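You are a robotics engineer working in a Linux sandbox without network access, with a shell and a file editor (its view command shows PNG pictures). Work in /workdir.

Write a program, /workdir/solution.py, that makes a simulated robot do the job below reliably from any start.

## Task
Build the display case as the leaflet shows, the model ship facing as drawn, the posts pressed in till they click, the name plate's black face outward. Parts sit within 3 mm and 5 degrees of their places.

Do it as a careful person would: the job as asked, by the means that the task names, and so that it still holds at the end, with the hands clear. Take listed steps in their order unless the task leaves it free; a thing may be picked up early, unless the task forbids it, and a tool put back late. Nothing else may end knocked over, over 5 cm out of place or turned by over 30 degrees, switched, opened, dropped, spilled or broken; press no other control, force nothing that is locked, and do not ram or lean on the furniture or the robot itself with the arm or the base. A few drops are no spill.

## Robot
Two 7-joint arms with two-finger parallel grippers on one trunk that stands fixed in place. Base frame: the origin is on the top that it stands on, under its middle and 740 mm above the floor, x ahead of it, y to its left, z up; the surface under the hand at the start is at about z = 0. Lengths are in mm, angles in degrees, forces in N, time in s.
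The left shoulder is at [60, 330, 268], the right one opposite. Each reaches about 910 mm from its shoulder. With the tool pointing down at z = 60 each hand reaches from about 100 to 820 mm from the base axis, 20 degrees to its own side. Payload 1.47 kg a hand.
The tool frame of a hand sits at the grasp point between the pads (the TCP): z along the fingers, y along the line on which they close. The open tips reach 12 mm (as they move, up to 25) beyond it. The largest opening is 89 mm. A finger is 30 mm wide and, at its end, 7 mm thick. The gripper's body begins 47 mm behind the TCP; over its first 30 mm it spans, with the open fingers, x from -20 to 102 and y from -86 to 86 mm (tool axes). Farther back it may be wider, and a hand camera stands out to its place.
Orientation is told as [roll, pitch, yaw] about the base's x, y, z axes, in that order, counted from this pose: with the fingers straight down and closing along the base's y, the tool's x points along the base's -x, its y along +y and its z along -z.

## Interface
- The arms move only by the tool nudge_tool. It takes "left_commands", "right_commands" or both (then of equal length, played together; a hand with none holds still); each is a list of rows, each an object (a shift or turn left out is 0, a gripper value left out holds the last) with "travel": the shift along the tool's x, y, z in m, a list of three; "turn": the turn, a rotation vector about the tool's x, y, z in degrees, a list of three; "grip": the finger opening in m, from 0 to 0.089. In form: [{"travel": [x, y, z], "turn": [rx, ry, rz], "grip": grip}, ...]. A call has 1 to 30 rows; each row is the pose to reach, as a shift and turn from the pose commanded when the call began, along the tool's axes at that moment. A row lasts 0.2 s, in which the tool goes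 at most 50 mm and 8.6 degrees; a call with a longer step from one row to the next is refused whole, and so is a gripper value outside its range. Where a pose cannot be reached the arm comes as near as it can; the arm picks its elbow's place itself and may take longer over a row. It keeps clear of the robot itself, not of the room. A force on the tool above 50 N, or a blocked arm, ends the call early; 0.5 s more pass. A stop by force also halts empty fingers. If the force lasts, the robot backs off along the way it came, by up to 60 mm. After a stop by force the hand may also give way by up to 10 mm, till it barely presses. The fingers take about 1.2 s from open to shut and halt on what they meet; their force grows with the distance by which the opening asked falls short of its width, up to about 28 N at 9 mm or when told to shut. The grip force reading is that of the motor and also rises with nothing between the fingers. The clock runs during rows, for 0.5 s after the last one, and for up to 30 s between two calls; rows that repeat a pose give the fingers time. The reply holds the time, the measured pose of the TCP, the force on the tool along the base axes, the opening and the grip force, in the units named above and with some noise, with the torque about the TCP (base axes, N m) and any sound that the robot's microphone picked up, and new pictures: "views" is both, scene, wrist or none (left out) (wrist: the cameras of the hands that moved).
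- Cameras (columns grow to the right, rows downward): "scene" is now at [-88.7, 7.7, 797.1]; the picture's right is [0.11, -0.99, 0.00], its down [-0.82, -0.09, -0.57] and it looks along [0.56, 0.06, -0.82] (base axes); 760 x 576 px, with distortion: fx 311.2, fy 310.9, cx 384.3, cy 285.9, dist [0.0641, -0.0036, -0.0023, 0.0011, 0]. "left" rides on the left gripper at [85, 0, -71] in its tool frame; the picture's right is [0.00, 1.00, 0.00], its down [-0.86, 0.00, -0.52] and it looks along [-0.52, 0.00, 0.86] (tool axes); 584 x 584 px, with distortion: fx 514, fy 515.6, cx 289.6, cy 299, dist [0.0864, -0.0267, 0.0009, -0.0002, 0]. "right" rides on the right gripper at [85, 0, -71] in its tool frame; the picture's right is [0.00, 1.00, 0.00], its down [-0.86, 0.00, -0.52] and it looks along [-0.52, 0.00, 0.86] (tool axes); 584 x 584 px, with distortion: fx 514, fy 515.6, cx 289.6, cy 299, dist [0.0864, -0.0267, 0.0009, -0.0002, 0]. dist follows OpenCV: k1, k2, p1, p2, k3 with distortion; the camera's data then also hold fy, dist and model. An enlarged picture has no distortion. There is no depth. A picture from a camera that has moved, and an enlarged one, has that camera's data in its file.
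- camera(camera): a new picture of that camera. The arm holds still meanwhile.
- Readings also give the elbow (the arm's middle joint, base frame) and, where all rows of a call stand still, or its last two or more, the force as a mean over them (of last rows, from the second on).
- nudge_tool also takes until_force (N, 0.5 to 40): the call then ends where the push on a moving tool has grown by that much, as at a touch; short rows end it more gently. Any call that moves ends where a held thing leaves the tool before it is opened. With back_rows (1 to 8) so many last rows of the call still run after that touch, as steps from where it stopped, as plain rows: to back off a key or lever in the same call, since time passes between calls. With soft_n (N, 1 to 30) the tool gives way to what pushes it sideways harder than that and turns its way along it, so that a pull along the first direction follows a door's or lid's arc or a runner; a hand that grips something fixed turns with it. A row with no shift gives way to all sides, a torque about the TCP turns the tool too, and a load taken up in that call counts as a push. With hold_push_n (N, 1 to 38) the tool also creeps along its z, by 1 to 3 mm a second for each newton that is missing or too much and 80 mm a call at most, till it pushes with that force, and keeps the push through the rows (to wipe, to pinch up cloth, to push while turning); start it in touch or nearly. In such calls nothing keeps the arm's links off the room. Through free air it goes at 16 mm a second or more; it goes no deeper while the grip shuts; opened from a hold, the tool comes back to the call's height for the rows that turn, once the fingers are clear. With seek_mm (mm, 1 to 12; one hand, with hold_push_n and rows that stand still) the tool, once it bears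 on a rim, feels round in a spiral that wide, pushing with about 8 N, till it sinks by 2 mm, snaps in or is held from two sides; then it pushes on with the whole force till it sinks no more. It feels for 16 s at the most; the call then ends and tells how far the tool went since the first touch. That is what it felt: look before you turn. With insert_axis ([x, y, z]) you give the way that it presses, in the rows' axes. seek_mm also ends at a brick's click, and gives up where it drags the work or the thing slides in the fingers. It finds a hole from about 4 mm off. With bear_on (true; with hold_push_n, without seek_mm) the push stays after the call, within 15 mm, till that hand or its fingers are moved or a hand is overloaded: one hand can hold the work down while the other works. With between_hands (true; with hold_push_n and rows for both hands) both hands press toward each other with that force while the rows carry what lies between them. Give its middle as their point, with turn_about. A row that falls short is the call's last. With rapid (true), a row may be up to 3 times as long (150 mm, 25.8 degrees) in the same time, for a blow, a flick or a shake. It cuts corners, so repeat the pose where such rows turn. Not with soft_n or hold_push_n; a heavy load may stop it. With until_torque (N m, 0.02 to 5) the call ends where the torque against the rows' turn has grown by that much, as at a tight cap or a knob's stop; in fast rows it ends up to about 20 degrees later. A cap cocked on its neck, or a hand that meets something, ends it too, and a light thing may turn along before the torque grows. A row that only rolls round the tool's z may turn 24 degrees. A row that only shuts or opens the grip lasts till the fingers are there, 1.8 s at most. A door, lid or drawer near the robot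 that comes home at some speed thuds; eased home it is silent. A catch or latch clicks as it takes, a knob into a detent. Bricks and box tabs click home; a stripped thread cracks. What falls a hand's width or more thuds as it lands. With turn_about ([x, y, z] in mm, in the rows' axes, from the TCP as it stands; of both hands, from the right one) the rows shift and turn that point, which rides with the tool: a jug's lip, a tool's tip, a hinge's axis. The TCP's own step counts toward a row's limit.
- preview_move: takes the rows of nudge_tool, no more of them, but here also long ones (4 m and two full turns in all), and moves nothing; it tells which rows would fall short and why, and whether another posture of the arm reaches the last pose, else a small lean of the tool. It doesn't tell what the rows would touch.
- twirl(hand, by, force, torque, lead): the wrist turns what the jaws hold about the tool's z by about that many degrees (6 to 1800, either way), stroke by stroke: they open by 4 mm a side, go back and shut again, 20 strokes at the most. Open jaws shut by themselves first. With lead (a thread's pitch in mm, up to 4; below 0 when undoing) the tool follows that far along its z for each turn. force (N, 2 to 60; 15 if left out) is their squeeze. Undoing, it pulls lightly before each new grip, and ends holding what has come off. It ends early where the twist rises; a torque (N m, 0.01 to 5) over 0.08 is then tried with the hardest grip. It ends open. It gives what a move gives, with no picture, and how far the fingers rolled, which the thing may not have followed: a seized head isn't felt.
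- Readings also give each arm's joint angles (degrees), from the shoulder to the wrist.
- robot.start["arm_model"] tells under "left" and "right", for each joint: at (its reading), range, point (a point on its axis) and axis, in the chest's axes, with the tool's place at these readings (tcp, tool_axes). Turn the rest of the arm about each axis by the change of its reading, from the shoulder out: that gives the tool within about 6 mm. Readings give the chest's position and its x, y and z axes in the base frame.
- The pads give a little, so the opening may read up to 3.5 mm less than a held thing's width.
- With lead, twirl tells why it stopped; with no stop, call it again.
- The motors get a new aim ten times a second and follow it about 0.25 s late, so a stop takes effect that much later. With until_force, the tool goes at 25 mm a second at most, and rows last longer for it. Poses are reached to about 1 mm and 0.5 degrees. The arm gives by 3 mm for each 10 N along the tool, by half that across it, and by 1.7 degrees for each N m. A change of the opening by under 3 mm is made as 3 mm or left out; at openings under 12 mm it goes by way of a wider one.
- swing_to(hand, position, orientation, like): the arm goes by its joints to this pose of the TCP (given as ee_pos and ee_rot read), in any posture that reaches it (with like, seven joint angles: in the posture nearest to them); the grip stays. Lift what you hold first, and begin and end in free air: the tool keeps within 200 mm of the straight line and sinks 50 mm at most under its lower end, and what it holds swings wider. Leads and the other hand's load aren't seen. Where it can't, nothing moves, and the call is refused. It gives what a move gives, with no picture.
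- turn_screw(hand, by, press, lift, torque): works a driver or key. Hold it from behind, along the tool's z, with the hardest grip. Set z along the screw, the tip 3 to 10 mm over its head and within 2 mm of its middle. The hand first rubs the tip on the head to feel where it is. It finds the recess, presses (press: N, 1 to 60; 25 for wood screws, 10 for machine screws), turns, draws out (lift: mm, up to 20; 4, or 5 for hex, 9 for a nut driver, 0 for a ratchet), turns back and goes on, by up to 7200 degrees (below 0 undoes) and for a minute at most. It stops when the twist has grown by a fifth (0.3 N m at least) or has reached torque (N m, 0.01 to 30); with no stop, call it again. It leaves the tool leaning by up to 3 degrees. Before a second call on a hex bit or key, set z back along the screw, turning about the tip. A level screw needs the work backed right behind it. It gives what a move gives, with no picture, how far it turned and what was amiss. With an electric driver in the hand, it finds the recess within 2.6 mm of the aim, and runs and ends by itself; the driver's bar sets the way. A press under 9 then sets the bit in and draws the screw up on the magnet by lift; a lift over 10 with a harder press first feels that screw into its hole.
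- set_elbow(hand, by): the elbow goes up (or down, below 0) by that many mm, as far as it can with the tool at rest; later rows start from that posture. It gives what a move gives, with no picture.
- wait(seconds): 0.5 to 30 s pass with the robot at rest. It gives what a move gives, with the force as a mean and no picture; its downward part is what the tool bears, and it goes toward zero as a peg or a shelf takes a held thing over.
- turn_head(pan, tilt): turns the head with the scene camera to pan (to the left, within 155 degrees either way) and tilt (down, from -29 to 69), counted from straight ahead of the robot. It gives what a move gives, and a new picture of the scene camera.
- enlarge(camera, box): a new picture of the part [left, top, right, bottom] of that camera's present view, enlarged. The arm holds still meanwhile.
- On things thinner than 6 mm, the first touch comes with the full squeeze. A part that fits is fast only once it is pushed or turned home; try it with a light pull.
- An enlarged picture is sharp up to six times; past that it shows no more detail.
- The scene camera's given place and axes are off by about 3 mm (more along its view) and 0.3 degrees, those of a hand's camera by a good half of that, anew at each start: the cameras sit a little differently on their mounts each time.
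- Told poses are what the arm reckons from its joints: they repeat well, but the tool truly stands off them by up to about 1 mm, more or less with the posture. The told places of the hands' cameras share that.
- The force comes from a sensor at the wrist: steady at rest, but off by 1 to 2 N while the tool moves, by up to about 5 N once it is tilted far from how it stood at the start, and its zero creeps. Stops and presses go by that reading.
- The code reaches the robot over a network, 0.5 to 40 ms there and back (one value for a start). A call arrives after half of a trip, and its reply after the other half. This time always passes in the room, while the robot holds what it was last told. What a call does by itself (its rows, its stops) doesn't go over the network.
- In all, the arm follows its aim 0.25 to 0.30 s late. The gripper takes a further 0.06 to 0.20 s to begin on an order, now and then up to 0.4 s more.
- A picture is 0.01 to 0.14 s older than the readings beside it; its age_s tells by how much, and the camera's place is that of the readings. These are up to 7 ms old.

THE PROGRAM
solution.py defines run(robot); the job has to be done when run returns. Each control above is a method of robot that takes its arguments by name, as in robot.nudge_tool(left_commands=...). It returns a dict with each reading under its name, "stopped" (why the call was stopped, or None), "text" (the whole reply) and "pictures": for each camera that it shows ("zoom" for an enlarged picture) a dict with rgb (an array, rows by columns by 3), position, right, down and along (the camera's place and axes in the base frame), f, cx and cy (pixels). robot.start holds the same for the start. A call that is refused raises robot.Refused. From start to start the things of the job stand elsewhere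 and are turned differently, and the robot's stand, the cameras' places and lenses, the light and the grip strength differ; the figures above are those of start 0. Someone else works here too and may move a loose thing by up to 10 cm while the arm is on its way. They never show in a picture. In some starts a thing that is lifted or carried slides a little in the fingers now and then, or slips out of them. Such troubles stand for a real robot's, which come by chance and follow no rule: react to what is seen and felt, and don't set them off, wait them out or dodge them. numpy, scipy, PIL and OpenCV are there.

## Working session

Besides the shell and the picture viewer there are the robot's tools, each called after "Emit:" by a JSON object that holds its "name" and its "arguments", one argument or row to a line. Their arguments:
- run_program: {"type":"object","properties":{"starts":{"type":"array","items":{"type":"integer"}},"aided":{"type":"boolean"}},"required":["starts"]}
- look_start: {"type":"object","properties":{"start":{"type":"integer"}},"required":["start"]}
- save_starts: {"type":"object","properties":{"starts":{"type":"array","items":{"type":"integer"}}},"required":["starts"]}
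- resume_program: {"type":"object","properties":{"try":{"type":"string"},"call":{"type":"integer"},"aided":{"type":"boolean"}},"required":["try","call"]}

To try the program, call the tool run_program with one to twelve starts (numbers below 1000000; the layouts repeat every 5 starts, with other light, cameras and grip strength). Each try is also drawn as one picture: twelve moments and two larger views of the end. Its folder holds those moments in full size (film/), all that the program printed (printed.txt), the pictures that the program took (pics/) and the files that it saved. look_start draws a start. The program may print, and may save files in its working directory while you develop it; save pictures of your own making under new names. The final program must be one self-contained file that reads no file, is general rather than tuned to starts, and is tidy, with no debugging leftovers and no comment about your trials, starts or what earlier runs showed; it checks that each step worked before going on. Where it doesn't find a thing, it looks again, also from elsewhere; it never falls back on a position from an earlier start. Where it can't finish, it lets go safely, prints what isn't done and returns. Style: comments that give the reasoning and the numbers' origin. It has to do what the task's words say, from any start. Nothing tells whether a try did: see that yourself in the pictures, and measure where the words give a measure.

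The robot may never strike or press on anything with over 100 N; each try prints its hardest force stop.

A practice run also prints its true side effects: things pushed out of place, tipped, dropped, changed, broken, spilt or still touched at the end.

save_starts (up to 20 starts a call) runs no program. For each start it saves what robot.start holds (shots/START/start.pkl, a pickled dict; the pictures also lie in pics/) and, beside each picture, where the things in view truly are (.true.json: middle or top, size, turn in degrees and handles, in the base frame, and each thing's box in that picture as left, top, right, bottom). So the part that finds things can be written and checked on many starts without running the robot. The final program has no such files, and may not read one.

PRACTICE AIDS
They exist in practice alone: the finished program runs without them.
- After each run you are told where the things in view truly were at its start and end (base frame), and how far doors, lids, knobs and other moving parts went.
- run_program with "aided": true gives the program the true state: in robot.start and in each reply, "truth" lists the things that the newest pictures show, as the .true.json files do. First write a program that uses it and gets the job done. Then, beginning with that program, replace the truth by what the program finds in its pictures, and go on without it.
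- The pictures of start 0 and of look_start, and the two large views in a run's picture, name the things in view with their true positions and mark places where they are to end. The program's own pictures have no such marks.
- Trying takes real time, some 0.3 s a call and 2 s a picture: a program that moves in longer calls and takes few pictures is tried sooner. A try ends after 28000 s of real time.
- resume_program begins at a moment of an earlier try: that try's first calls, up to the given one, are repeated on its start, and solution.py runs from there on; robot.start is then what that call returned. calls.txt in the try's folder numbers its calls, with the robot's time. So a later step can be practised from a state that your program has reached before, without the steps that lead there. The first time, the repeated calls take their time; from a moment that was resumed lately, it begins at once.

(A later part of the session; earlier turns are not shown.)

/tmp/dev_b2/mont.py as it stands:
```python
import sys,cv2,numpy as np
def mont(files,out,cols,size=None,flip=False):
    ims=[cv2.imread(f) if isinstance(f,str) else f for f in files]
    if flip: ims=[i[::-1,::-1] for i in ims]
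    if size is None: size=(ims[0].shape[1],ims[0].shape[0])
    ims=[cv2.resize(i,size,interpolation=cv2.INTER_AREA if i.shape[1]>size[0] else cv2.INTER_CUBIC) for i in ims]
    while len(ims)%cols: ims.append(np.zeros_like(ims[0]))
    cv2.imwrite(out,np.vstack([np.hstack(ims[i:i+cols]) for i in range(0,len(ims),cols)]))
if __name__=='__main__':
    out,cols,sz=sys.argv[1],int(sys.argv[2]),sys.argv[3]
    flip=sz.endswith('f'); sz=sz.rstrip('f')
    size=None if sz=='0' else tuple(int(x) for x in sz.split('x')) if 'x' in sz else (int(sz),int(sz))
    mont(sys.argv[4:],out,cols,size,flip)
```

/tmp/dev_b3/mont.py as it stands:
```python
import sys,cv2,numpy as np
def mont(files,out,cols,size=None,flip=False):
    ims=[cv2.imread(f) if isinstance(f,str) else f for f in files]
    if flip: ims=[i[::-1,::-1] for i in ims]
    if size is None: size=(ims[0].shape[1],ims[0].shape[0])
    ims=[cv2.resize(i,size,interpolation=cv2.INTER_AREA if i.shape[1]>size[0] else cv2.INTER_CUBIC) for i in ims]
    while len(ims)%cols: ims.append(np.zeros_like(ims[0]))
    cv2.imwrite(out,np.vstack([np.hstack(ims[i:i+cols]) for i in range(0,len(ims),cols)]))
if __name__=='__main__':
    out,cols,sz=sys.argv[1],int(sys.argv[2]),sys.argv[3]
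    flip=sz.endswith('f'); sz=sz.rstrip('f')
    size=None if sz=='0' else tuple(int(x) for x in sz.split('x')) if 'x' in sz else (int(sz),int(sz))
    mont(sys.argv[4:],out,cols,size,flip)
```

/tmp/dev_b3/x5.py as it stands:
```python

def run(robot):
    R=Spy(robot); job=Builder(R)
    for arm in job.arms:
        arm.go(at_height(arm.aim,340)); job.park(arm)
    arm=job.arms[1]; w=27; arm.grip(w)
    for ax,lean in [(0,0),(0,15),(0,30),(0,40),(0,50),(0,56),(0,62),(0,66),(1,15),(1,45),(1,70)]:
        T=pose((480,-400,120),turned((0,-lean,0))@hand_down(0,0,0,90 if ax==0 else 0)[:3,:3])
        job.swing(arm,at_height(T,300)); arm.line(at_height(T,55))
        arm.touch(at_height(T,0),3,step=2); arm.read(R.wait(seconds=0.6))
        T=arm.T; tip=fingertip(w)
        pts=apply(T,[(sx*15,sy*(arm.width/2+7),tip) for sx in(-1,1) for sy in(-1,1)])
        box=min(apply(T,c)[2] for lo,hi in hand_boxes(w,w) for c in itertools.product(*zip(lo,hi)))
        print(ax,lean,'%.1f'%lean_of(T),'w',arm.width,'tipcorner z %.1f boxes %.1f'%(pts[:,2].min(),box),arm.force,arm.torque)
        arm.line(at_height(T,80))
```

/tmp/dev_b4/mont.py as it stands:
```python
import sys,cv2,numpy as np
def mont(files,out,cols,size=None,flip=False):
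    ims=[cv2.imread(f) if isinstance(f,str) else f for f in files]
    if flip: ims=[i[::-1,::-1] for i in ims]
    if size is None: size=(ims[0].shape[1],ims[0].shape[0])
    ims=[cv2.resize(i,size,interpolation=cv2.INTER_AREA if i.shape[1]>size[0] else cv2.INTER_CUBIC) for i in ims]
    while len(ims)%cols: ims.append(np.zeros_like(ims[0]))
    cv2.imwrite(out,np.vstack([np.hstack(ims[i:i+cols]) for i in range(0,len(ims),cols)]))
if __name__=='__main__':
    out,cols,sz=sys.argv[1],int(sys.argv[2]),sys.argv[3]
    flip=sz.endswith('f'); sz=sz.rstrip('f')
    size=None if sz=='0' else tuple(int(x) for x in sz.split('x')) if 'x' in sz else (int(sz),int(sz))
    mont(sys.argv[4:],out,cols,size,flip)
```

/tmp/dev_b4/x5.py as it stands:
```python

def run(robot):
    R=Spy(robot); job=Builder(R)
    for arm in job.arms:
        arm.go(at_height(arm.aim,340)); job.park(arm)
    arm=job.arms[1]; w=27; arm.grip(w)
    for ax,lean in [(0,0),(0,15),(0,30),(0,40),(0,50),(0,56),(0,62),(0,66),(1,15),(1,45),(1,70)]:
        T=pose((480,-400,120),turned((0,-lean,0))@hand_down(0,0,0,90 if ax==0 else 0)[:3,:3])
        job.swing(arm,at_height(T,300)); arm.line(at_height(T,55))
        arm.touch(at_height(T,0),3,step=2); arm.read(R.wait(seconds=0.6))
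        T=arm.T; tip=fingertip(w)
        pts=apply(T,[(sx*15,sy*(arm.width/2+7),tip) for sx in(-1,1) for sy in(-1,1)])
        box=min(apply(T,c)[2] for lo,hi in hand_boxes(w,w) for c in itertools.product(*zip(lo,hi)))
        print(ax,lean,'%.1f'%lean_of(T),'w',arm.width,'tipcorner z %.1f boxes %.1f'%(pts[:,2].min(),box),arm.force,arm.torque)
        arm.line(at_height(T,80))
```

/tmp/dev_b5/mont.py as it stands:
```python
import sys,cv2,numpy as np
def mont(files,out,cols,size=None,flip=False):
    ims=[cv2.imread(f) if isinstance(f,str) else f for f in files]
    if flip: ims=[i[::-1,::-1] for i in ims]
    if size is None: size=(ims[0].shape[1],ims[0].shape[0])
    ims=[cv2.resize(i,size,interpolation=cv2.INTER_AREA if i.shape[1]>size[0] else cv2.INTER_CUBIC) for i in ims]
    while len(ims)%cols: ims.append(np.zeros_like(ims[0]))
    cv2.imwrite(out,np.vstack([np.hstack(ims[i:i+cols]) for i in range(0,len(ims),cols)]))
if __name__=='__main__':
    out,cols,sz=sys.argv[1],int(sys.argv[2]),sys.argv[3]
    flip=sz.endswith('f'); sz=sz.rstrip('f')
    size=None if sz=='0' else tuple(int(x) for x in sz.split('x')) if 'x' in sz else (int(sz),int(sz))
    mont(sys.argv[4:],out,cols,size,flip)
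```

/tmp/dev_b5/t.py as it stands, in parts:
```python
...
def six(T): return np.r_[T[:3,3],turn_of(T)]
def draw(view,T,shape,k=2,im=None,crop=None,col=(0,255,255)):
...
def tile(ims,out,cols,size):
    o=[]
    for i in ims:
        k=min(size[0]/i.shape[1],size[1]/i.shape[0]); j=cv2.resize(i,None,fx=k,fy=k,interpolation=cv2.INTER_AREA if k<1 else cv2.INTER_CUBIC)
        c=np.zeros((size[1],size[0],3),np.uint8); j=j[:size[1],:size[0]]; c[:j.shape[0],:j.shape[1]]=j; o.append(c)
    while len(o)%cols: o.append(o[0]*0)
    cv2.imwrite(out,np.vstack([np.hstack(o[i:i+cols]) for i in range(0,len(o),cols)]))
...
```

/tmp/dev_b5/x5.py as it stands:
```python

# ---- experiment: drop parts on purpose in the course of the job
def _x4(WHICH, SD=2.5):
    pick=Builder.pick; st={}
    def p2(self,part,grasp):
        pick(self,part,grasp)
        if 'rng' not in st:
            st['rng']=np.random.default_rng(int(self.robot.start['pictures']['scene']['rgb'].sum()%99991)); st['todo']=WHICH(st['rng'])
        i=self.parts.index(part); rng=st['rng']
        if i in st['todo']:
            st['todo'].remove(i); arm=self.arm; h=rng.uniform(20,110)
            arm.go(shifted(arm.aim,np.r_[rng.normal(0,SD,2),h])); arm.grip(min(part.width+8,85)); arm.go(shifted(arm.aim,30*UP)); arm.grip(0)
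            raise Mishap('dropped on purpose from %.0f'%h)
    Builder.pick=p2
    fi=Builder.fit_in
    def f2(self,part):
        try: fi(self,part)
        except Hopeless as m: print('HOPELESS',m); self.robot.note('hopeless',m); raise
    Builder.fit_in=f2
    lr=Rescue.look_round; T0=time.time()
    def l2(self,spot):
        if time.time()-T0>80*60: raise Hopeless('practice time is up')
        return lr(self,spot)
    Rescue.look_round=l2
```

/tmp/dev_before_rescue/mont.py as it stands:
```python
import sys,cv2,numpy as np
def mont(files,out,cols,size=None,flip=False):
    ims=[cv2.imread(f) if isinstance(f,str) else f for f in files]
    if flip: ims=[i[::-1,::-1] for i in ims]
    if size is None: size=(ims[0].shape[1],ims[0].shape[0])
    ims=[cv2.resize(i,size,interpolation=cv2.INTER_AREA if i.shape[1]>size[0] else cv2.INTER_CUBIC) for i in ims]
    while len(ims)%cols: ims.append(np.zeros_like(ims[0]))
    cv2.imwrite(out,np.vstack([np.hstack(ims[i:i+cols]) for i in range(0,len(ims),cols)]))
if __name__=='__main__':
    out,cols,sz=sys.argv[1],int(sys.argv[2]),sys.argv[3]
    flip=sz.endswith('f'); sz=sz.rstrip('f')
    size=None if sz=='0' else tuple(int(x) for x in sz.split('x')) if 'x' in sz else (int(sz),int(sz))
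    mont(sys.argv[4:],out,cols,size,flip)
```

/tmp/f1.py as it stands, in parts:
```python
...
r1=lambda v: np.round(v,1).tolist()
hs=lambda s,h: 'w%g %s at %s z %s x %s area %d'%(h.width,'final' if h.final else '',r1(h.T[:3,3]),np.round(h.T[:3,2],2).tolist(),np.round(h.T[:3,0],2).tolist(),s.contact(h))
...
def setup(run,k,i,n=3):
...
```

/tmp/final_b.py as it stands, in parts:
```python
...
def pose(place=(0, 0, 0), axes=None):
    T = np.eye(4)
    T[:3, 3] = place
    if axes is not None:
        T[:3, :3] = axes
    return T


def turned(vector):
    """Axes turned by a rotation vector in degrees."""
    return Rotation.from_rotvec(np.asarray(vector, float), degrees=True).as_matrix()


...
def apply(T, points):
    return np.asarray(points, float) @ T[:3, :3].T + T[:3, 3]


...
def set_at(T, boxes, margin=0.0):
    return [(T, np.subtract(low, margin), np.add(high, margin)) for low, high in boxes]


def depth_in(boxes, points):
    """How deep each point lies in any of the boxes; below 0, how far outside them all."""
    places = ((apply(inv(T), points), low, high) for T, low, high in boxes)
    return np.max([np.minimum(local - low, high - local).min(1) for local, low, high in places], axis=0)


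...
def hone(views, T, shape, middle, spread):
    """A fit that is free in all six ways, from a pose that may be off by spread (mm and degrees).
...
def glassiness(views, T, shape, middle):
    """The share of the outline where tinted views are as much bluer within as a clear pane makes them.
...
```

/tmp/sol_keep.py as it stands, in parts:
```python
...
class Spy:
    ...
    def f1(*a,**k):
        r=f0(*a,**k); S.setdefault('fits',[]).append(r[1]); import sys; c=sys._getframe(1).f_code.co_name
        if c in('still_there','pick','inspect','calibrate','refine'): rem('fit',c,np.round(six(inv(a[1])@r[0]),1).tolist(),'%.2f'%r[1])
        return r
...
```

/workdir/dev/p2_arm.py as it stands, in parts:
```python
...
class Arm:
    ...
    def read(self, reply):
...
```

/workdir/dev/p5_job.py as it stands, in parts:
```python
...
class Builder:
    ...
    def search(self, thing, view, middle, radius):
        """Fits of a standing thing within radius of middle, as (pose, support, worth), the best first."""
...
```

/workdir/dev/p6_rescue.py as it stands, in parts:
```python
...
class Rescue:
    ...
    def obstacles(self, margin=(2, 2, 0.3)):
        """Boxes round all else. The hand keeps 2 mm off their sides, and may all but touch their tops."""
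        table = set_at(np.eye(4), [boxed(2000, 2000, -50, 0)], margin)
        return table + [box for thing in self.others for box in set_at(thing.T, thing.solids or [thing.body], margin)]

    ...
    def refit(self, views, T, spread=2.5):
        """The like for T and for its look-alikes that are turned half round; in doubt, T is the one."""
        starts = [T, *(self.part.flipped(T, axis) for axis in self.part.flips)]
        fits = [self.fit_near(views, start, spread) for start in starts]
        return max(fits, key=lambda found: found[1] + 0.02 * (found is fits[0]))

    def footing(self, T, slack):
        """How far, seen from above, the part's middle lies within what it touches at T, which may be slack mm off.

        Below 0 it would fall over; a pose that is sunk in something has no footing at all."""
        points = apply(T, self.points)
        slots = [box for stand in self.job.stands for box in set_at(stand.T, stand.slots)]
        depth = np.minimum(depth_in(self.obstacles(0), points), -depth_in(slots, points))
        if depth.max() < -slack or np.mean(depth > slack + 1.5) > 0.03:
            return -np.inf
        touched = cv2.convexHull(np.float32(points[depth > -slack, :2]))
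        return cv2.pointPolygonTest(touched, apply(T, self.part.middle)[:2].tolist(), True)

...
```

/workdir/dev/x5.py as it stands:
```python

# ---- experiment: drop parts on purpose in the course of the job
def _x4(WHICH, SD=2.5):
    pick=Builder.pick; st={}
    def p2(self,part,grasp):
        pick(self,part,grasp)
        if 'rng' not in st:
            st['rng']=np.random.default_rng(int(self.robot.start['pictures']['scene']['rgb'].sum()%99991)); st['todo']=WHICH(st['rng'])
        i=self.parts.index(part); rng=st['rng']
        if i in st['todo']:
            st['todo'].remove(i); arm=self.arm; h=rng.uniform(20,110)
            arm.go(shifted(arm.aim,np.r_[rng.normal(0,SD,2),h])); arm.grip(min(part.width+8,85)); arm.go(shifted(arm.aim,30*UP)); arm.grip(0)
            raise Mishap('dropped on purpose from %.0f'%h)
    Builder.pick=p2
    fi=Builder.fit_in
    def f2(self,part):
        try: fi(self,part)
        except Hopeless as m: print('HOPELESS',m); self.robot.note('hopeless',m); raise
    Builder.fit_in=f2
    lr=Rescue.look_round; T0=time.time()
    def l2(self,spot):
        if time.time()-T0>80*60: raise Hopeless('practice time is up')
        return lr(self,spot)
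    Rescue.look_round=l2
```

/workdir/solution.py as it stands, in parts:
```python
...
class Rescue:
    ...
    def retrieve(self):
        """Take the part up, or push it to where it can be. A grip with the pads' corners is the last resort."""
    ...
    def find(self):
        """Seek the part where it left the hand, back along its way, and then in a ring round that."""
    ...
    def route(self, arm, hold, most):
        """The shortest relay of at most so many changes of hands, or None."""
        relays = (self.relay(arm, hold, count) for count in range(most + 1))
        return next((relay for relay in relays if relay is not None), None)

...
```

View /tmp/a.png

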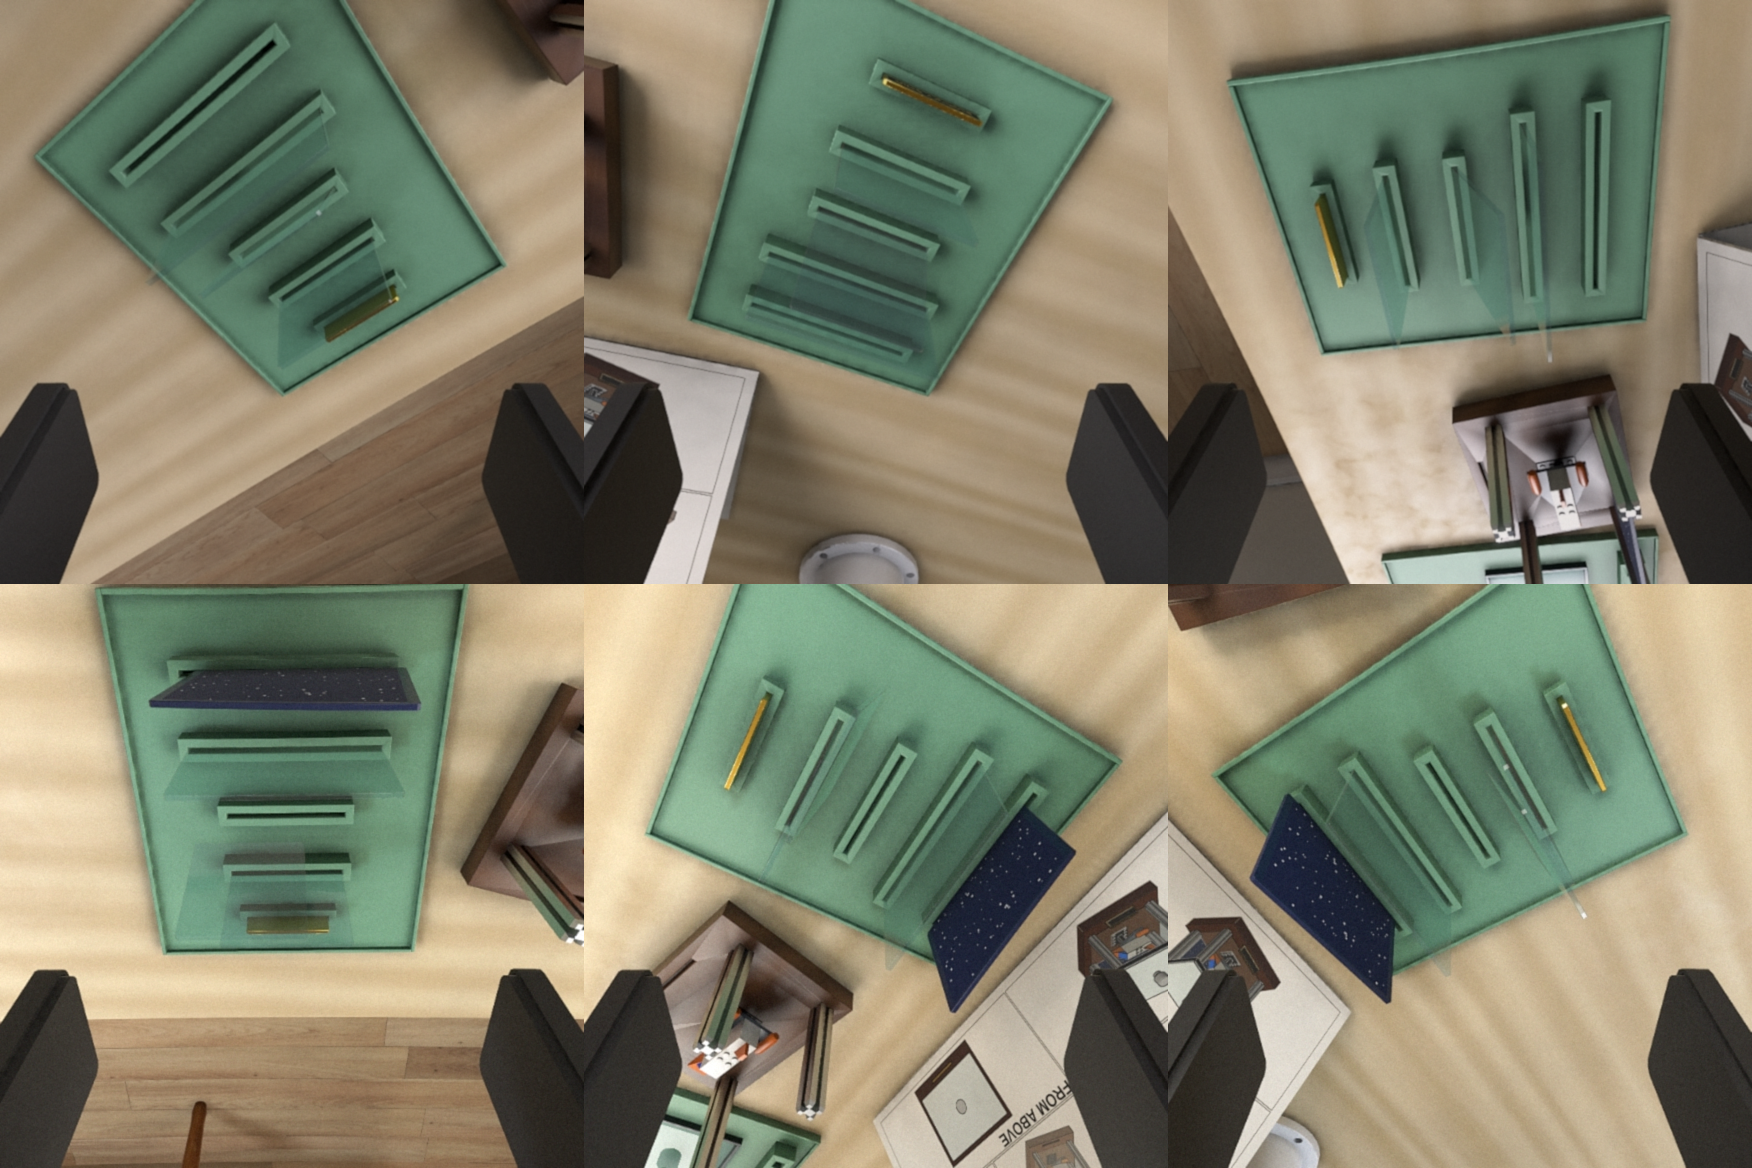

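```bash
cd /workdir; export OMP_NUM_THREADS=1; cat > /tmp/k2.py <<'E'
__name__='x'; exec(open('/tmp/f1.py').read())
run,k,i,mid,tilt,yaw=[('031_start8',0,6,(435,-206,61),15,88),('028_start2',1,6,(472,-127,50),10,91)][int(sys.argv[1])]
R,vs,spot,tr,fs=setup(run,k,i); part=R.part
tv=[v.tinted for v in vs]
ims=[]
for sg in (1,-1):
    T=pose(mid,turned((0,0,yaw))@turned((sg*tilt,0,0)))@pose(-part.middle)
    T2,s=hone(tv,T,part.outline,part.middle,np.r_[[1.0]*3,[1.5]*3])
    print(sg,'sup %.2f glass %.2f'%(s,glassiness(tv,T2,part.outline,part.middle)),r1(apply(T2,part.middle)),r1(T2[:3,2]),'footing',R.footing(T,3),R.footing(T,5),R.footing(T2,3), 'full',R.refit(vs,T)[1])
    ims.append((s,T2))
T=max(ims,key=lambda f:f[0])[1]
out=[]
for v in tv:
    im=np.clip((np.log(v.rgb[:,:,::-1]/500))*60+128,0,255).astype(np.uint8); im=cv2.resize(im,None,fx=2,fy=2)
    out.append(draw(v,T,part.outline,im=im,crop=50))
tile(out,'/tmp/k%s.png'%sys.argv[1],3,(500,500))
err=lambda T: np.linalg.norm(apply(T,part.middle)-mid)
h0=hunt
def hunt(*a,**k):
    r=h0(*a,**k); print('rough near truth:',[(j,round(err(T)),r1(T[:3,2]),round(R.footing(T,5),1)) for j,T in enumerate(r) if err(T)<12]); return r
t0=time.time();F=sorted(R.search(vs,spot),key=lambda f:-f[1]); print(' '.join('%.2f/%.0f'%(s,err(T)) for T,s in F[:8]),time.time()-t0)
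E
python3 /tmp/k2.py 0 & python3 /tmp/k2.py 1; wait; python3 dev/mont.py /tmp/a.png 1 0 /tmp/k0.png /tmp/k1.png
```

```text
1 sup 0.40 glass 0.33 [470.8, -126.7, 48.3] [0.1, 0.0, 1.0] footing 9.291393116300375 9.291393116300545 7.142777497217544 full 0.44890421647203116
-1 sup 0.09 glass 0.17 [468.6, -125.8, 50.0] [-0.2, 0.1, 1.0] footing -2.939481221852232 -0.9010008330933903 -3.7545369272301525 full 0.24763072351198478
rough near truth: [(25, 4, [0.2, 0.0, 1.0], 9.3), (42, 7, [-0.1, -0.9, 0.3], 3.5)]
0.51/9 0.31/133 0.29/122 0.27/124 0.27/124 0.24/61 0.23/37 0.22/77 42.86376190185547
1 sup 0.08 glass 0.06 [437.9, -205.5, 57.4] [0.3, -0.0, 1.0] footing -inf -inf -inf full 0.1042858844011672
-1 sup 0.54 glass 0.70 [435.9, -205.8, 60.8] [-0.3, 0.0, 1.0] footing -9.185185257568582 -8.172416141689283 -9.36195563341703 full 0.6215121891821198
rough near truth: [(2, 11, [-0.3, 0.0, 0.9], -8.6), (3, 6, [-0.3, 0.0, 0.9], -11.3), (7, 5, [-0.2, -0.0, 1.0], -4.3), (10, 9, [-0.3, 0.0, 0.9], -14.0), (81, 10, [-0.2, 0.0, 1.0], -6.3)]
0.33/109 0.26/123 0.26/123 0.21/104 0.20/70 0.20/48 0.19/103 0.18/75 44.04084014892578
```

View /tmp/a.png

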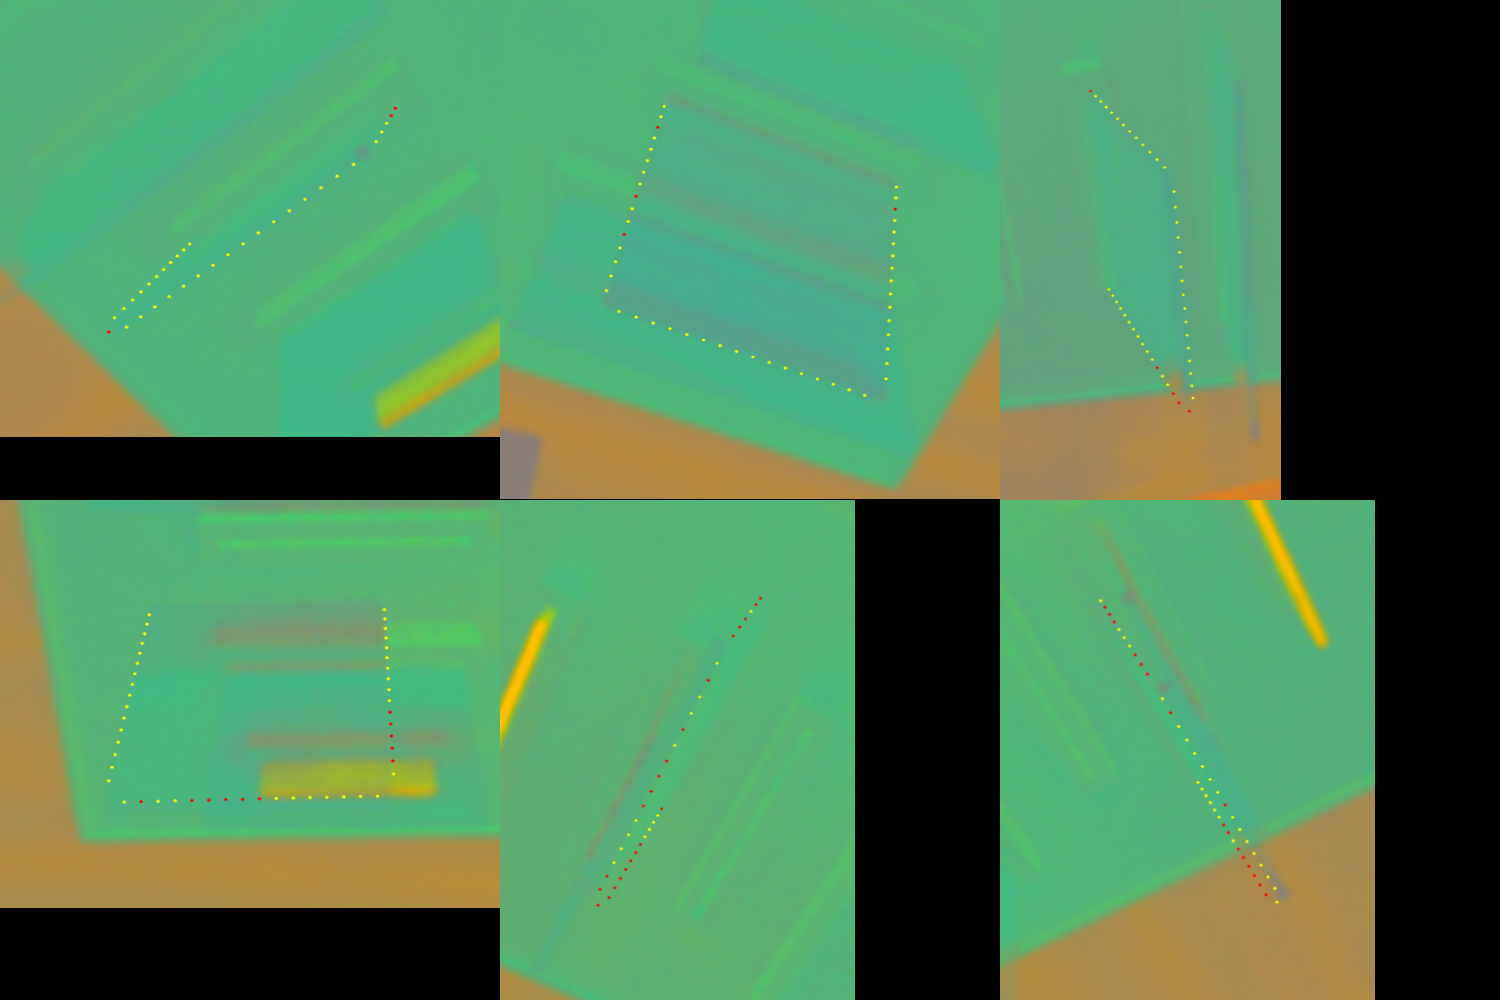

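```bash
cd /workdir; export OMP_NUM_THREADS=1; python3 - <<'E'
def sub(f,a,b):
    s=open(f).read(); assert s.count(a)==1,(f,a,s.count(a)); open(f,'w').write(s.replace(a,b))
R='dev/p6_rescue.py'
sub(R,'''        slots = [box for stand in self.job.stands for box in set_at(stand.T, stand.slots)]
        depth = np.minimum(depth_in(self.obstacles(0), points), -depth_in(slots, points))
        if depth.max() < -slack or np.mean(depth > slack + 1.5) > 0.03:
            return -np.inf
''','''        in_slot = depth_in([box for stand in self.job.stands for box in set_at(stand.T, stand.slots)], points)
        depth = np.minimum(depth_in(self.obstacles(0), points), -in_slot)
        if depth.max() < -slack or np.mean(depth > slack + 1.5) > 0.03:
            return -np.inf
        if abs(T[2, 2]) > 0.9 and in_slot.max() > 1 - slack / 2:     # leaning in a slot's mouth, it is wedged
            return np.inf
''')
E
python3 /tmp/k2.py 0 | tail -2 & python3 /tmp/k2.py 1 | tail -2; wait
```

```text
rough near truth: [(25, 4, [0.2, 0.0, 1.0], 9.3), (42, 7, [-0.1, -0.9, 0.3], 3.5)]
0.51/9 0.31/133 0.29/122 0.27/124 0.27/124 0.24/61 0.23/37 0.22/77 32.68284034729004
rough near truth: [(2, 11, [-0.3, 0.0, 0.9], inf), (3, 6, [-0.3, 0.0, 0.9], -11.3), (7, 5, [-0.2, -0.0, 1.0], inf), (10, 9, [-0.3, 0.0, 0.9], -14.0), (81, 10, [-0.2, 0.0, 1.0], -6.3)]
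0.62/1 0.57/9 0.33/109 0.26/123 0.26/123 0.21/104 0.20/48 0.19/103 32.921120166778564
```

```bash
cd /workdir; export OMP_NUM_THREADS=1; cat > /tmp/k3.py <<'E'
__name__='x'; exec(open('/tmp/f1.py').read())
R,vs,spot,tr,fs=setup('031_start8',0,6); part=R.part
part.local=pose((435.9,-205.8,60.8),turned((0,0,88))@turned((-15,0,0)))@pose(-part.middle)
R.take_up=lambda arm,h,path,both: print('take',arm.side,hs(R,h),six(path[0]),len(R.route(arm,h,3)))
R.shove=lambda *a: print('shove',a)
t0=time.time(); R.retrieve(); print(time.time()-t0)
R,vs,spot,tr,fs=setup('031_start7',0,5); part=R.part
part.local=pose((379.5,-77.2,48.2),turned((0,0,90))@turned((17,0,0)))@pose(-part.middle)
R.take_up=lambda arm,h,path,both: print('take',arm.side,hs(R,h),six(path[0]),len(R.route(arm,h,3)))
t0=time.time(); R.retrieve(); print(time.time()-t0)
E
cat > /tmp/k4.py <<'E'
__name__='x'; exec(open('/tmp/f1.py').read())
R,vs,spot,tr,fs=setup('031_start12',2,10); part=R.part
part.home=(B.pane_tray,pose((0,-87,8)))
class A: grip=lambda s,w:0
B.arm=A(); R.look_round=lambda s: vs; part.lost=True; R.find(); print(part.lost,six(part.T))
E
python3 /tmp/k3.py & python3 /tmp/k4.py; wait; dev/mk; cat dev/x5.py >> solution.py; echo '_x4(lambda r: [6+r.integers(2),r.choice([5,8,8]),10],1)' >> solution.py; sed -i 's/80\*60/55*60/' solution.py
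```

```text
take right w77  at [0.0, -2.9, 75.3] z [0.0, 0.26, -0.97] x [0.0, -0.97, -0.26] area 77 [ 430.9  -205.63   90.79 -179.97    3.14    0.  ] 2
6.638636589050293
take right w3  at [63.6, 0.0, 95.2] z [-0.5, 0.0, -0.87] x [0.87, 0.0, -0.5] area 259 [394.18 -13.58  96.2  111.12 120.4  -48.32] 1
3.2606966495513916
False [ 521.73 -100.17    8.03    0.      0.     90.31]
```

Emit:
{"name": "run_program", "arguments": {
  "starts": [6,7,8,9,11,12],
  "aided": true
}}

```text
start 6: the program ran to its end; ended at 881 s after 516 calls; force stops 0; side effects: none; picture: runs/033_start6/film.png
truly, at the start (base frame, mm): plinth middle [480.0, 190.0, 11.0], turned 42.0 degrees; star backdrop middle [194.0, 50.0, 53.0], turned 56.0 degrees; wide pane middle [230.0, 26.0, 53.0], turned 56.0 degrees; narrow pane middle [265.0, 2.0, 53.0], turned 56.0 degrees; narrow pane middle [301.0, -22.0, 53.0], turned 56.0 degrees; name plate middle [337.0, -46.0, 20.0], turned 56.0 degrees; model ship middle [699.0, 302.0, 35.0], turned 48.0 degrees; case lid middle [619.0, 373.0, 20.0], turned 48.0 degrees; corner post middle [499.0, 384.0, 60.0], turned 48.0 degrees; corner post middle [531.0, 420.0, 60.0], turned 48.0 degrees; corner post middle [564.0, 456.0, 60.0], turned 48.0 degrees; corner post middle [596.0, 491.0, 60.0], turned 48.0 degrees; display case leaflet middle [322.0, 489.0, 133.0], turned 55.0 degrees; post tray middle [630.0, 363.0, 10.0], turned 48.0 degrees; pane tray middle [265.0, 2.0, 11.0], turned 56.0 degrees
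truly, at the end (base frame, mm): plinth middle [481.0, 190.0, 11.0], turned 42.0 degrees; star backdrop middle [448.0, 226.0, 67.0], turned -138.0 degrees; wide pane middle [504.0, 164.0, 67.0], turned -138.0 degrees; narrow pane middle [522.0, 236.0, 67.0], turned 132.0 degrees; narrow pane middle [430.0, 153.0, 67.0], turned 132.0 degrees; name plate middle [518.0, 148.0, 26.0], turned 43.0 degrees; model ship middle [476.0, 195.0, 46.0], turned 42.0 degrees; case lid middle [477.0, 195.0, 122.0], turned 42.0 degrees; corner post middle [402.0, 184.0, 62.0], turned 42.0 degrees; corner post middle [494.0, 268.0, 62.0], turned 42.0 degrees; corner post middle [458.0, 122.0, 62.0], turned 42.0 degrees; corner post middle [550.0, 205.0, 62.0], turned 42.0 degrees; display case leaflet middle [322.0, 489.0, 133.0], turned 55.0 degrees; post tray middle [630.0, 363.0, 10.0], turned 48.0 degrees
star backdrop: dropped on purpose from 61
narrow pane: dropped on purpose from 57
narrow pane: the narrow pane stops 91 mm over its seat
name plate: dropped on purpose from 24

start 7: the program ran to its end; ended at 749 s after 317 calls; force stops 0; side effects: case leaflet is still touched; picture: runs/033_start7/film.png
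truly, at the start (base frame, mm): plinth middle [447.0, 121.0, 11.0], turned 74.0 degrees; star backdrop middle [350.0, -102.0, 53.0], turned 91.0 degrees; wide pane middle [393.0, -102.0, 53.0], turned 91.0 degrees; narrow pane middle [436.0, -101.0, 53.0], turned 91.0 degrees; narrow pane middle [479.0, -101.0, 53.0], turned 91.0 degrees; name plate middle [522.0, -100.0, 20.0], turned 91.0 degrees; model ship middle [526.0, 362.0, 35.0], turned 89.0 degrees; case lid middle [418.0, 362.0, 20.0], turned 89.0 degrees; corner post middle [322.0, 291.0, 60.0], turned 89.0 degrees; corner post middle [322.0, 339.0, 60.0], turned 89.0 degrees; corner post middle [323.0, 387.0, 60.0], turned 89.0 degrees; corner post middle [323.0, 435.0, 60.0], turned 89.0 degrees; post tray middle [434.0, 362.0, 10.0], turned 89.0 degrees; pane tray middle [435.0, -101.0, 11.0], turned 91.0 degrees; display case leaflet middle [165.0, -9.0, 133.0], turned 90.0 degrees
truly, at the end (base frame, mm): plinth middle [447.0, 121.0, 11.0], turned 74.0 degrees; star backdrop middle [296.0, -114.0, 15.0], turned 97.0 degrees; wide pane middle [372.0, -106.0, 53.0], turned 97.0 degrees; narrow pane middle [415.0, -101.0, 53.0], turned 97.0 degrees; narrow pane middle [458.0, -96.0, 53.0], turned 97.0 degrees; name plate middle [500.0, -91.0, 20.0], turned 97.0 degrees; model ship middle [441.0, 124.0, 46.0], turned 74.0 degrees; case lid middle [418.0, 363.0, 20.0], turned 89.0 degrees; corner post middle [383.0, 75.0, 62.0], turned 74.0 degrees; corner post middle [417.0, 194.0, 62.0], turned 74.0 degrees; corner post middle [464.0, 52.0, 62.0], turned 74.0 degrees; corner post middle [498.0, 171.0, 62.0], turned 74.0 degrees; post tray middle [434.0, 362.0, 10.0], turned 89.0 degrees
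star backdrop: dropped on purpose from 90
star backdrop: the star backdrop does not tip up
HOPELESS the star backdrop is not to be found
star backdrop: the star backdrop is not to be found
Stopped: the star backdrop is not to be found
Not done: star backdrop, narrow pane, narrow pane, wide pane, lid, name plate

start 8: the program ran to its end; ended at 1041 s after 557 calls; force stops 0; side effects: none; picture: runs/033_start8/film.png
truly, at the start (base frame, mm): plinth middle [408.0, 36.0, 11.0], turned 96.0 degrees; star backdrop middle [361.0, -203.0, 53.0], turned 88.0 degrees; wide pane middle [404.0, -205.0, 53.0], turned 88.0 degrees; narrow pane middle [447.0, -207.0, 53.0], turned 88.0 degrees; narrow pane middle [490.0, -209.0, 53.0], turned 88.0 degrees; name plate middle [533.0, -210.0, 20.0], turned 88.0 degrees; model ship middle [546.0, 263.0, 35.0], turned 89.0 degrees; case lid middle [438.0, 263.0, 20.0], turned 89.0 degrees; corner post middle [341.0, 192.0, 60.0], turned 89.0 degrees; corner post middle [341.0, 240.0, 60.0], turned 89.0 degrees; corner post middle [342.0, 288.0, 60.0], turned 89.0 degrees; corner post middle [342.0, 336.0, 60.0], turned 89.0 degrees; post tray middle [454.0, 263.0, 10.0], turned 89.0 degrees; pane tray middle [446.0, -207.0, 11.0], turned 88.0 degrees; display case leaflet middle [178.0, 38.0, 133.0], turned 95.0 degrees
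truly, at the end (base frame, mm): plinth middle [409.0, 36.0, 11.0], turned 96.0 degrees; star backdrop middle [360.0, 31.0, 67.0], turned 96.0 degrees; wide pane middle [444.0, 40.0, 67.0], turned 96.0 degrees; narrow pane middle [396.0, 97.0, 67.0], turned 6.0 degrees; narrow pane middle [409.0, -26.0, 67.0], turned 6.0 degrees; name plate middle [464.0, 42.0, 26.0], turned 96.0 degrees; model ship middle [402.0, 37.0, 46.0], turned 96.0 degrees; case lid middle [402.0, 36.0, 122.0], turned 96.0 degrees; corner post middle [367.0, -31.0, 62.0], turned 6.0 degrees; corner post middle [353.0, 93.0, 62.0], turned 6.0 degrees; corner post middle [450.0, -22.0, 62.0], turned 6.0 degrees; corner post middle [437.0, 102.0, 62.0], turned 96.0 degrees; post tray middle [453.0, 263.0, 10.0], turned 89.0 degrees; pane tray middle [446.0, -207.0, 11.0], turned 88.0 degrees
star backdrop: dropped on purpose from 30
narrow pane: dropped on purpose from 65
name plate: dropped on purpose from 49

start 9: the program ran to its end; ended at 980 s after 539 calls; force stops 0; side effects: none; picture: runs/033_start9/film.png
truly, at the start (base frame, mm): plinth middle [395.0, -6.0, 11.0], turned 93.0 degrees; star backdrop middle [359.0, -216.0, 53.0], turned 86.0 degrees; wide pane middle [401.0, -219.0, 53.0], turned 86.0 degrees; narrow pane middle [444.0, -222.0, 53.0], turned 86.0 degrees; narrow pane middle [487.0, -225.0, 53.0], turned 86.0 degrees; name plate middle [530.0, -228.0, 20.0], turned 86.0 degrees; model ship middle [520.0, 249.0, 35.0], turned 85.0 degrees; case lid middle [412.0, 257.0, 20.0], turned 85.0 degrees; corner post middle [311.0, 193.0, 60.0], turned 85.0 degrees; corner post middle [315.0, 241.0, 60.0], turned 85.0 degrees; corner post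 middle [319.0, 289.0, 60.0], turned 85.0 degrees; corner post middle [322.0, 337.0, 60.0], turned 85.0 degrees; pane tray middle [443.0, -222.0, 11.0], turned 86.0 degrees; post tray middle [428.0, 256.0, 10.0], turned 85.0 degrees; display case leaflet middle [164.0, -40.0, 133.0], turned 90.0 degrees
truly, at the end (base frame, mm): plinth middle [396.0, -7.0, 11.0], turned 93.0 degrees; star backdrop middle [347.0, -10.0, 67.0], turned 93.0 degrees; wide pane middle [431.0, -5.0, 67.0], turned 93.0 degrees; narrow pane middle [393.0, -69.0, 67.0], turned -177.0 degrees; name plate middle [452.0, -4.0, 26.0], turned 93.0 degrees; model ship middle [389.0, -6.0, 46.0], turned 93.0 degrees; case lid middle [389.0, -8.0, 122.0], turned 93.0 degrees; corner post middle [350.0, -72.0, 62.0], turned 3.0 degrees; corner post middle [344.0, 52.0, 62.0], turned 3.0 degrees; corner post middle [434.0, -67.0, 62.0], turned 3.0 degrees; corner post middle [427.0, 57.0, 62.0], turned 93.0 degrees; post tray middle [428.0, 256.0, 10.0], turned 85.0 degrees; pane tray middle [443.0, -222.0, 11.0], turned 86.0 degrees
narrow pane: dropped on purpose from 34
wide pane: dropped on purpose from 67
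name plate: dropped on purpose from 65

start 11: the program ran to its end; ended at 893 s after 530 calls; force stops 0; side effects: none; picture: runs/033_start11/film.png
truly, at the start (base frame, mm): plinth middle [480.0, 190.0, 11.0], turned 42.0 degrees; star backdrop middle [194.0, 50.0, 53.0], turned 56.0 degrees; wide pane middle [230.0, 26.0, 53.0], turned 56.0 degrees; narrow pane middle [265.0, 2.0, 53.0], turned 56.0 degrees; narrow pane middle [301.0, -22.0, 53.0], turned 56.0 degrees; name plate middle [337.0, -46.0, 20.0], turned 56.0 degrees; model ship middle [699.0, 302.0, 35.0], turned 48.0 degrees; case lid middle [619.0, 373.0, 20.0], turned 48.0 degrees; corner post middle [499.0, 384.0, 60.0], turned 48.0 degrees; corner post middle [531.0, 420.0, 60.0], turned 48.0 degrees; corner post middle [564.0, 456.0, 60.0], turned 48.0 degrees; corner post middle [596.0, 491.0, 60.0], turned 48.0 degrees; display case leaflet middle [322.0, 489.0, 133.0], turned 55.0 degrees; pane tray middle [265.0, 2.0, 11.0], turned 56.0 degrees; post tray middle [630.0, 363.0, 10.0], turned 48.0 degrees
truly, at the end (base frame, mm): plinth middle [480.0, 190.0, 11.0], turned 42.0 degrees; star backdrop middle [447.0, 226.0, 67.0], turned -138.0 degrees; wide pane middle [503.0, 164.0, 67.0], turned -138.0 degrees; narrow pane middle [521.0, 236.0, 67.0], turned 132.0 degrees; narrow pane middle [429.0, 154.0, 67.0], turned 132.0 degrees; name plate middle [517.0, 148.0, 26.0], turned 42.0 degrees; model ship middle [476.0, 195.0, 46.0], turned 42.0 degrees; case lid middle [475.0, 195.0, 122.0], turned 42.0 degrees; corner post middle [401.0, 185.0, 62.0], turned 42.0 degrees; corner post middle [493.0, 268.0, 62.0], turned 42.0 degrees; corner post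 middle [457.0, 122.0, 62.0], turned 42.0 degrees; corner post middle [549.0, 205.0, 62.0], turned 42.0 degrees; display case leaflet middle [322.0, 489.0, 133.0], turned 55.0 degrees; post tray middle [630.0, 363.0, 10.0], turned 48.0 degrees
narrow pane: dropped on purpose from 63
wide pane: dropped on purpose from 52
name plate: dropped on purpose from 81

start 12: the program ran to its end; ended at 1019 s after 512 calls; force stops 0; side effects: none; picture: runs/033_start12/film.png
truly, at the start (base frame, mm): plinth middle [447.0, 121.0, 11.0], turned 74.0 degrees; star backdrop middle [350.0, -102.0, 53.0], turned 91.0 degrees; wide pane middle [393.0, -102.0, 53.0], turned 91.0 degrees; narrow pane middle [436.0, -101.0, 53.0], turned 91.0 degrees; narrow pane middle [479.0, -101.0, 53.0], turned 91.0 degrees; name plate middle [522.0, -100.0, 20.0], turned 91.0 degrees; model ship middle [526.0, 362.0, 35.0], turned 89.0 degrees; case lid middle [418.0, 362.0, 20.0], turned 89.0 degrees; corner post middle [322.0, 291.0, 60.0], turned 89.0 degrees; corner post middle [322.0, 339.0, 60.0], turned 89.0 degrees; corner post middle [323.0, 387.0, 60.0], turned 89.0 degrees; corner post middle [323.0, 435.0, 60.0], turned 89.0 degrees; pane tray middle [435.0, -101.0, 11.0], turned 91.0 degrees; post tray middle [434.0, 362.0, 10.0], turned 89.0 degrees; display case leaflet middle [165.0, -9.0, 133.0], turned 90.0 degrees
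truly, at the end (base frame, mm): plinth middle [448.0, 121.0, 11.0], turned 74.0 degrees; star backdrop middle [401.0, 134.0, 67.0], turned 74.0 degrees; wide pane middle [481.0, 110.0, 67.0], turned 74.0 degrees; narrow pane middle [459.0, 182.0, 67.0], turned 164.0 degrees; narrow pane middle [424.0, 63.0, 67.0], turned -16.0 degrees; name plate middle [502.0, 105.0, 26.0], turned 74.0 degrees; model ship middle [442.0, 123.0, 46.0], turned 74.0 degrees; case lid middle [442.0, 123.0, 122.0], turned 74.0 degrees; corner post middle [383.0, 75.0, 62.0], turned 74.0 degrees; corner post middle [418.0, 194.0, 62.0], turned 74.0 degrees; corner post middle [464.0, 51.0, 62.0], turned 74.0 degrees; corner post middle [499.0, 170.0, 62.0], turned 74.0 degrees; post tray middle [434.0, 362.0, 10.0], turned 89.0 degrees
star backdrop: stopped in row 5 (left hand): the held thing left the tool; the commanded pose is now the measured one
narrow pane: dropped on purpose from 95
name plate: dropped on purpose from 51
```

```bash
cd /workdir; dev/mk final; dev/rs 033 | cut -c1-210
```

```text
== 033_start11

DROP 63
FOUND narrow pane  mid [322.7,-36.6,29.8] z [0.8,-0.54,0.25] TRUE [323.0,-37.0,30.0] tilt 77
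PLAN 143 left lean 1 w77  at [0.0,8.2,52.4] area 81  2 >
335 REFUSED swing_to {'position': [421.0,-86.0,366.0],'orientation': [-82.0,7.0,137.0],'like': [34.0,-23.0,-20.0,166.0,-39.0,-48.0,98.0]} it found no way there; nothing moved
337 REFUSED swing_to {'position': [421.0,-86.0,366.0],'orientation': [-82.0,7.0,137.0],'like': [34.0,-23.0,-20.0,166.0,-39.0,-48.0,98.0]} it found no way there; nothing moved > >
DROP 52
FOUND wide pane home mid [229.8,26.3,53.0] z [0.0,0.0,1.0] TRUE [228.0,27.0,53.0] tilt 3
DROP 81
FOUND name plate home mid [336.4,-45.9,20.1] z [0.0,0.0,1.0] TRUE [336.0,-47.0,20.0] tilt 0
== 033_start12

MISHAP stopped in row 5 (left hand): the held thing left the tool; the commanded pose is now the measured one
FOUND star backdrop home mid [351.0,-102.6,53.8] z [0.0,0.0,1.0] TRUE [352.0,-102.0,53.0] tilt 2
DROP 95
FOUND narrow pane  mid [469.0,-101.6,58.7] z [-0.28,-0.0,0.96] TRUE [467.0,-101.0,61.0] tilt 16
PLAN 37 left lean 16 w3 final at [0.0,0.0,78.0] area 650  0
DROP 51
FOUND name plate  mid [521.6,-142.7,25.3] z [0.0,-0.33,0.95] TRUE [522.0,-143.0,26.0] tilt 19
PLAN 70 right lean 23 w60 final at [-0.0,-9.4,31.7] area 35  0
== 033_start6

DROP 61
FOUND star backdrop home mid [194.4,50.6,53.3] z [0.0,0.0,1.0] TRUE [193.0,51.0,53.0] tilt 2
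DROP 57
FOUND narrow pane home mid [300.8,-21.7,53.3] z [0.0,0.0,1.0] TRUE [302.0,-23.0,53.0] tilt 2
MISHAP the narrow pane stops 91 mm over its seat
DROP 24
FOUND name plate  mid [333.0,-60.6,17.0] z [-0.8,0.6,0.0] TRUE [333.0,-61.0,17.0] tilt 90
PLAN 120 right lean 0 w24  at [10.0,23.5,12.0] area 78  1 > >
== 033_start7

DROP 90
FOUND star backdrop  mid [382.3,-94.8,48.5] z [0.25,0.0,0.97] TRUE [383.0,-95.0,49.0] tilt 14
PLAN 561 right lean 81 w3  at [77.6,0.0,75.0] area 156 scoop 1
MISHAP the star backdrop does not tip up
hopeless the star backdrop is not to be found
MISHAP the star backdrop is not to be found
hardest press of base, trunk or arm so far: 52 N']
== 033_start8

DROP 30
FOUND star backdrop home mid [361.6,-202.9,53.4] z [0.0,0.0,1.0] TRUE [361.0,-203.0,53.0] tilt 0
DROP 65
FOUND narrow pane home mid [447.3,-206.7,53.1] z [0.0,0.0,1.0] TRUE [447.0,-207.0,53.0] tilt 0
DROP 49
FOUND name plate  mid [513.1,-212.7,6.9] z [-1.0,0.02,0.0] TRUE [512.0,-213.0,7.0] tilt 90
drag name plate [2.0,49.0,0.0]
FOUND name plate  mid [515.3,-166.8,6.5] z [-1.0,0.04,-0.0] TRUE [514.0,-167.0,7.0] tilt 90
PLAN 189 right lean 0 w24  at [20.0,-24.2,12.0] area 57  3 > >
501 REFUSED swing_to {'position': [502.0,17.0,408.0],'orientation': [89.0,85.0,179.0],'like': [35.0,-0.0,-25.0,122.0,95.0,81.0,-117.0]} it found no way there; nothing moved
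502 REFUSED swing_to {'position': [450.0,420.0,330.0],'orientation': [0.0,0.0,180.0],'like': [17.0,-17.0,-26.0,116.0,-7.0,80.0,-6.0]} it found no way there; nothing moved >
== 033_start9

DROP 34
FOUND narrow pane  mid [517.4,-227.4,31.9] z [0.97,0.0,0.26] TRUE [518.0,-227.0,32.0] tilt 77
PLAN 87 right lean 0 w77  at [0.0,8.2,36.8] area 81  1 >
DROP 67
FOUND wide pane home mid [400.8,-219.6,53.3] z [0.0,0.0,1.0] TRUE [402.0,-220.0,53.0] tilt 0
DROP 65
FOUND name plate  mid [552.4,-222.1,7.0] z [-1.0,0.05,-0.0] TRUE [553.0,-221.0,7.0] tilt 90
PLAN 337 right lean 15 w60  at [0.0,-22.7,12.9] area 12  2 >
478 REFUSED swing_to {'position': [486.0,-15.0,390.0],'orientation': [-67.0,-27.0,137.0],'like': [37.0,-20.0,-2.0,134.0,94.0,22.0,15.0]} it found no way there; nothing moved >
498 REFUSED swing_to {'position': [502.0,17.0,373.0],'orientation': [96.0,85.0,179.0],'like': [35.0,9.0,-29.0,118.0,94.0,93.0,-120.0]} it found no way there; nothing moved
```

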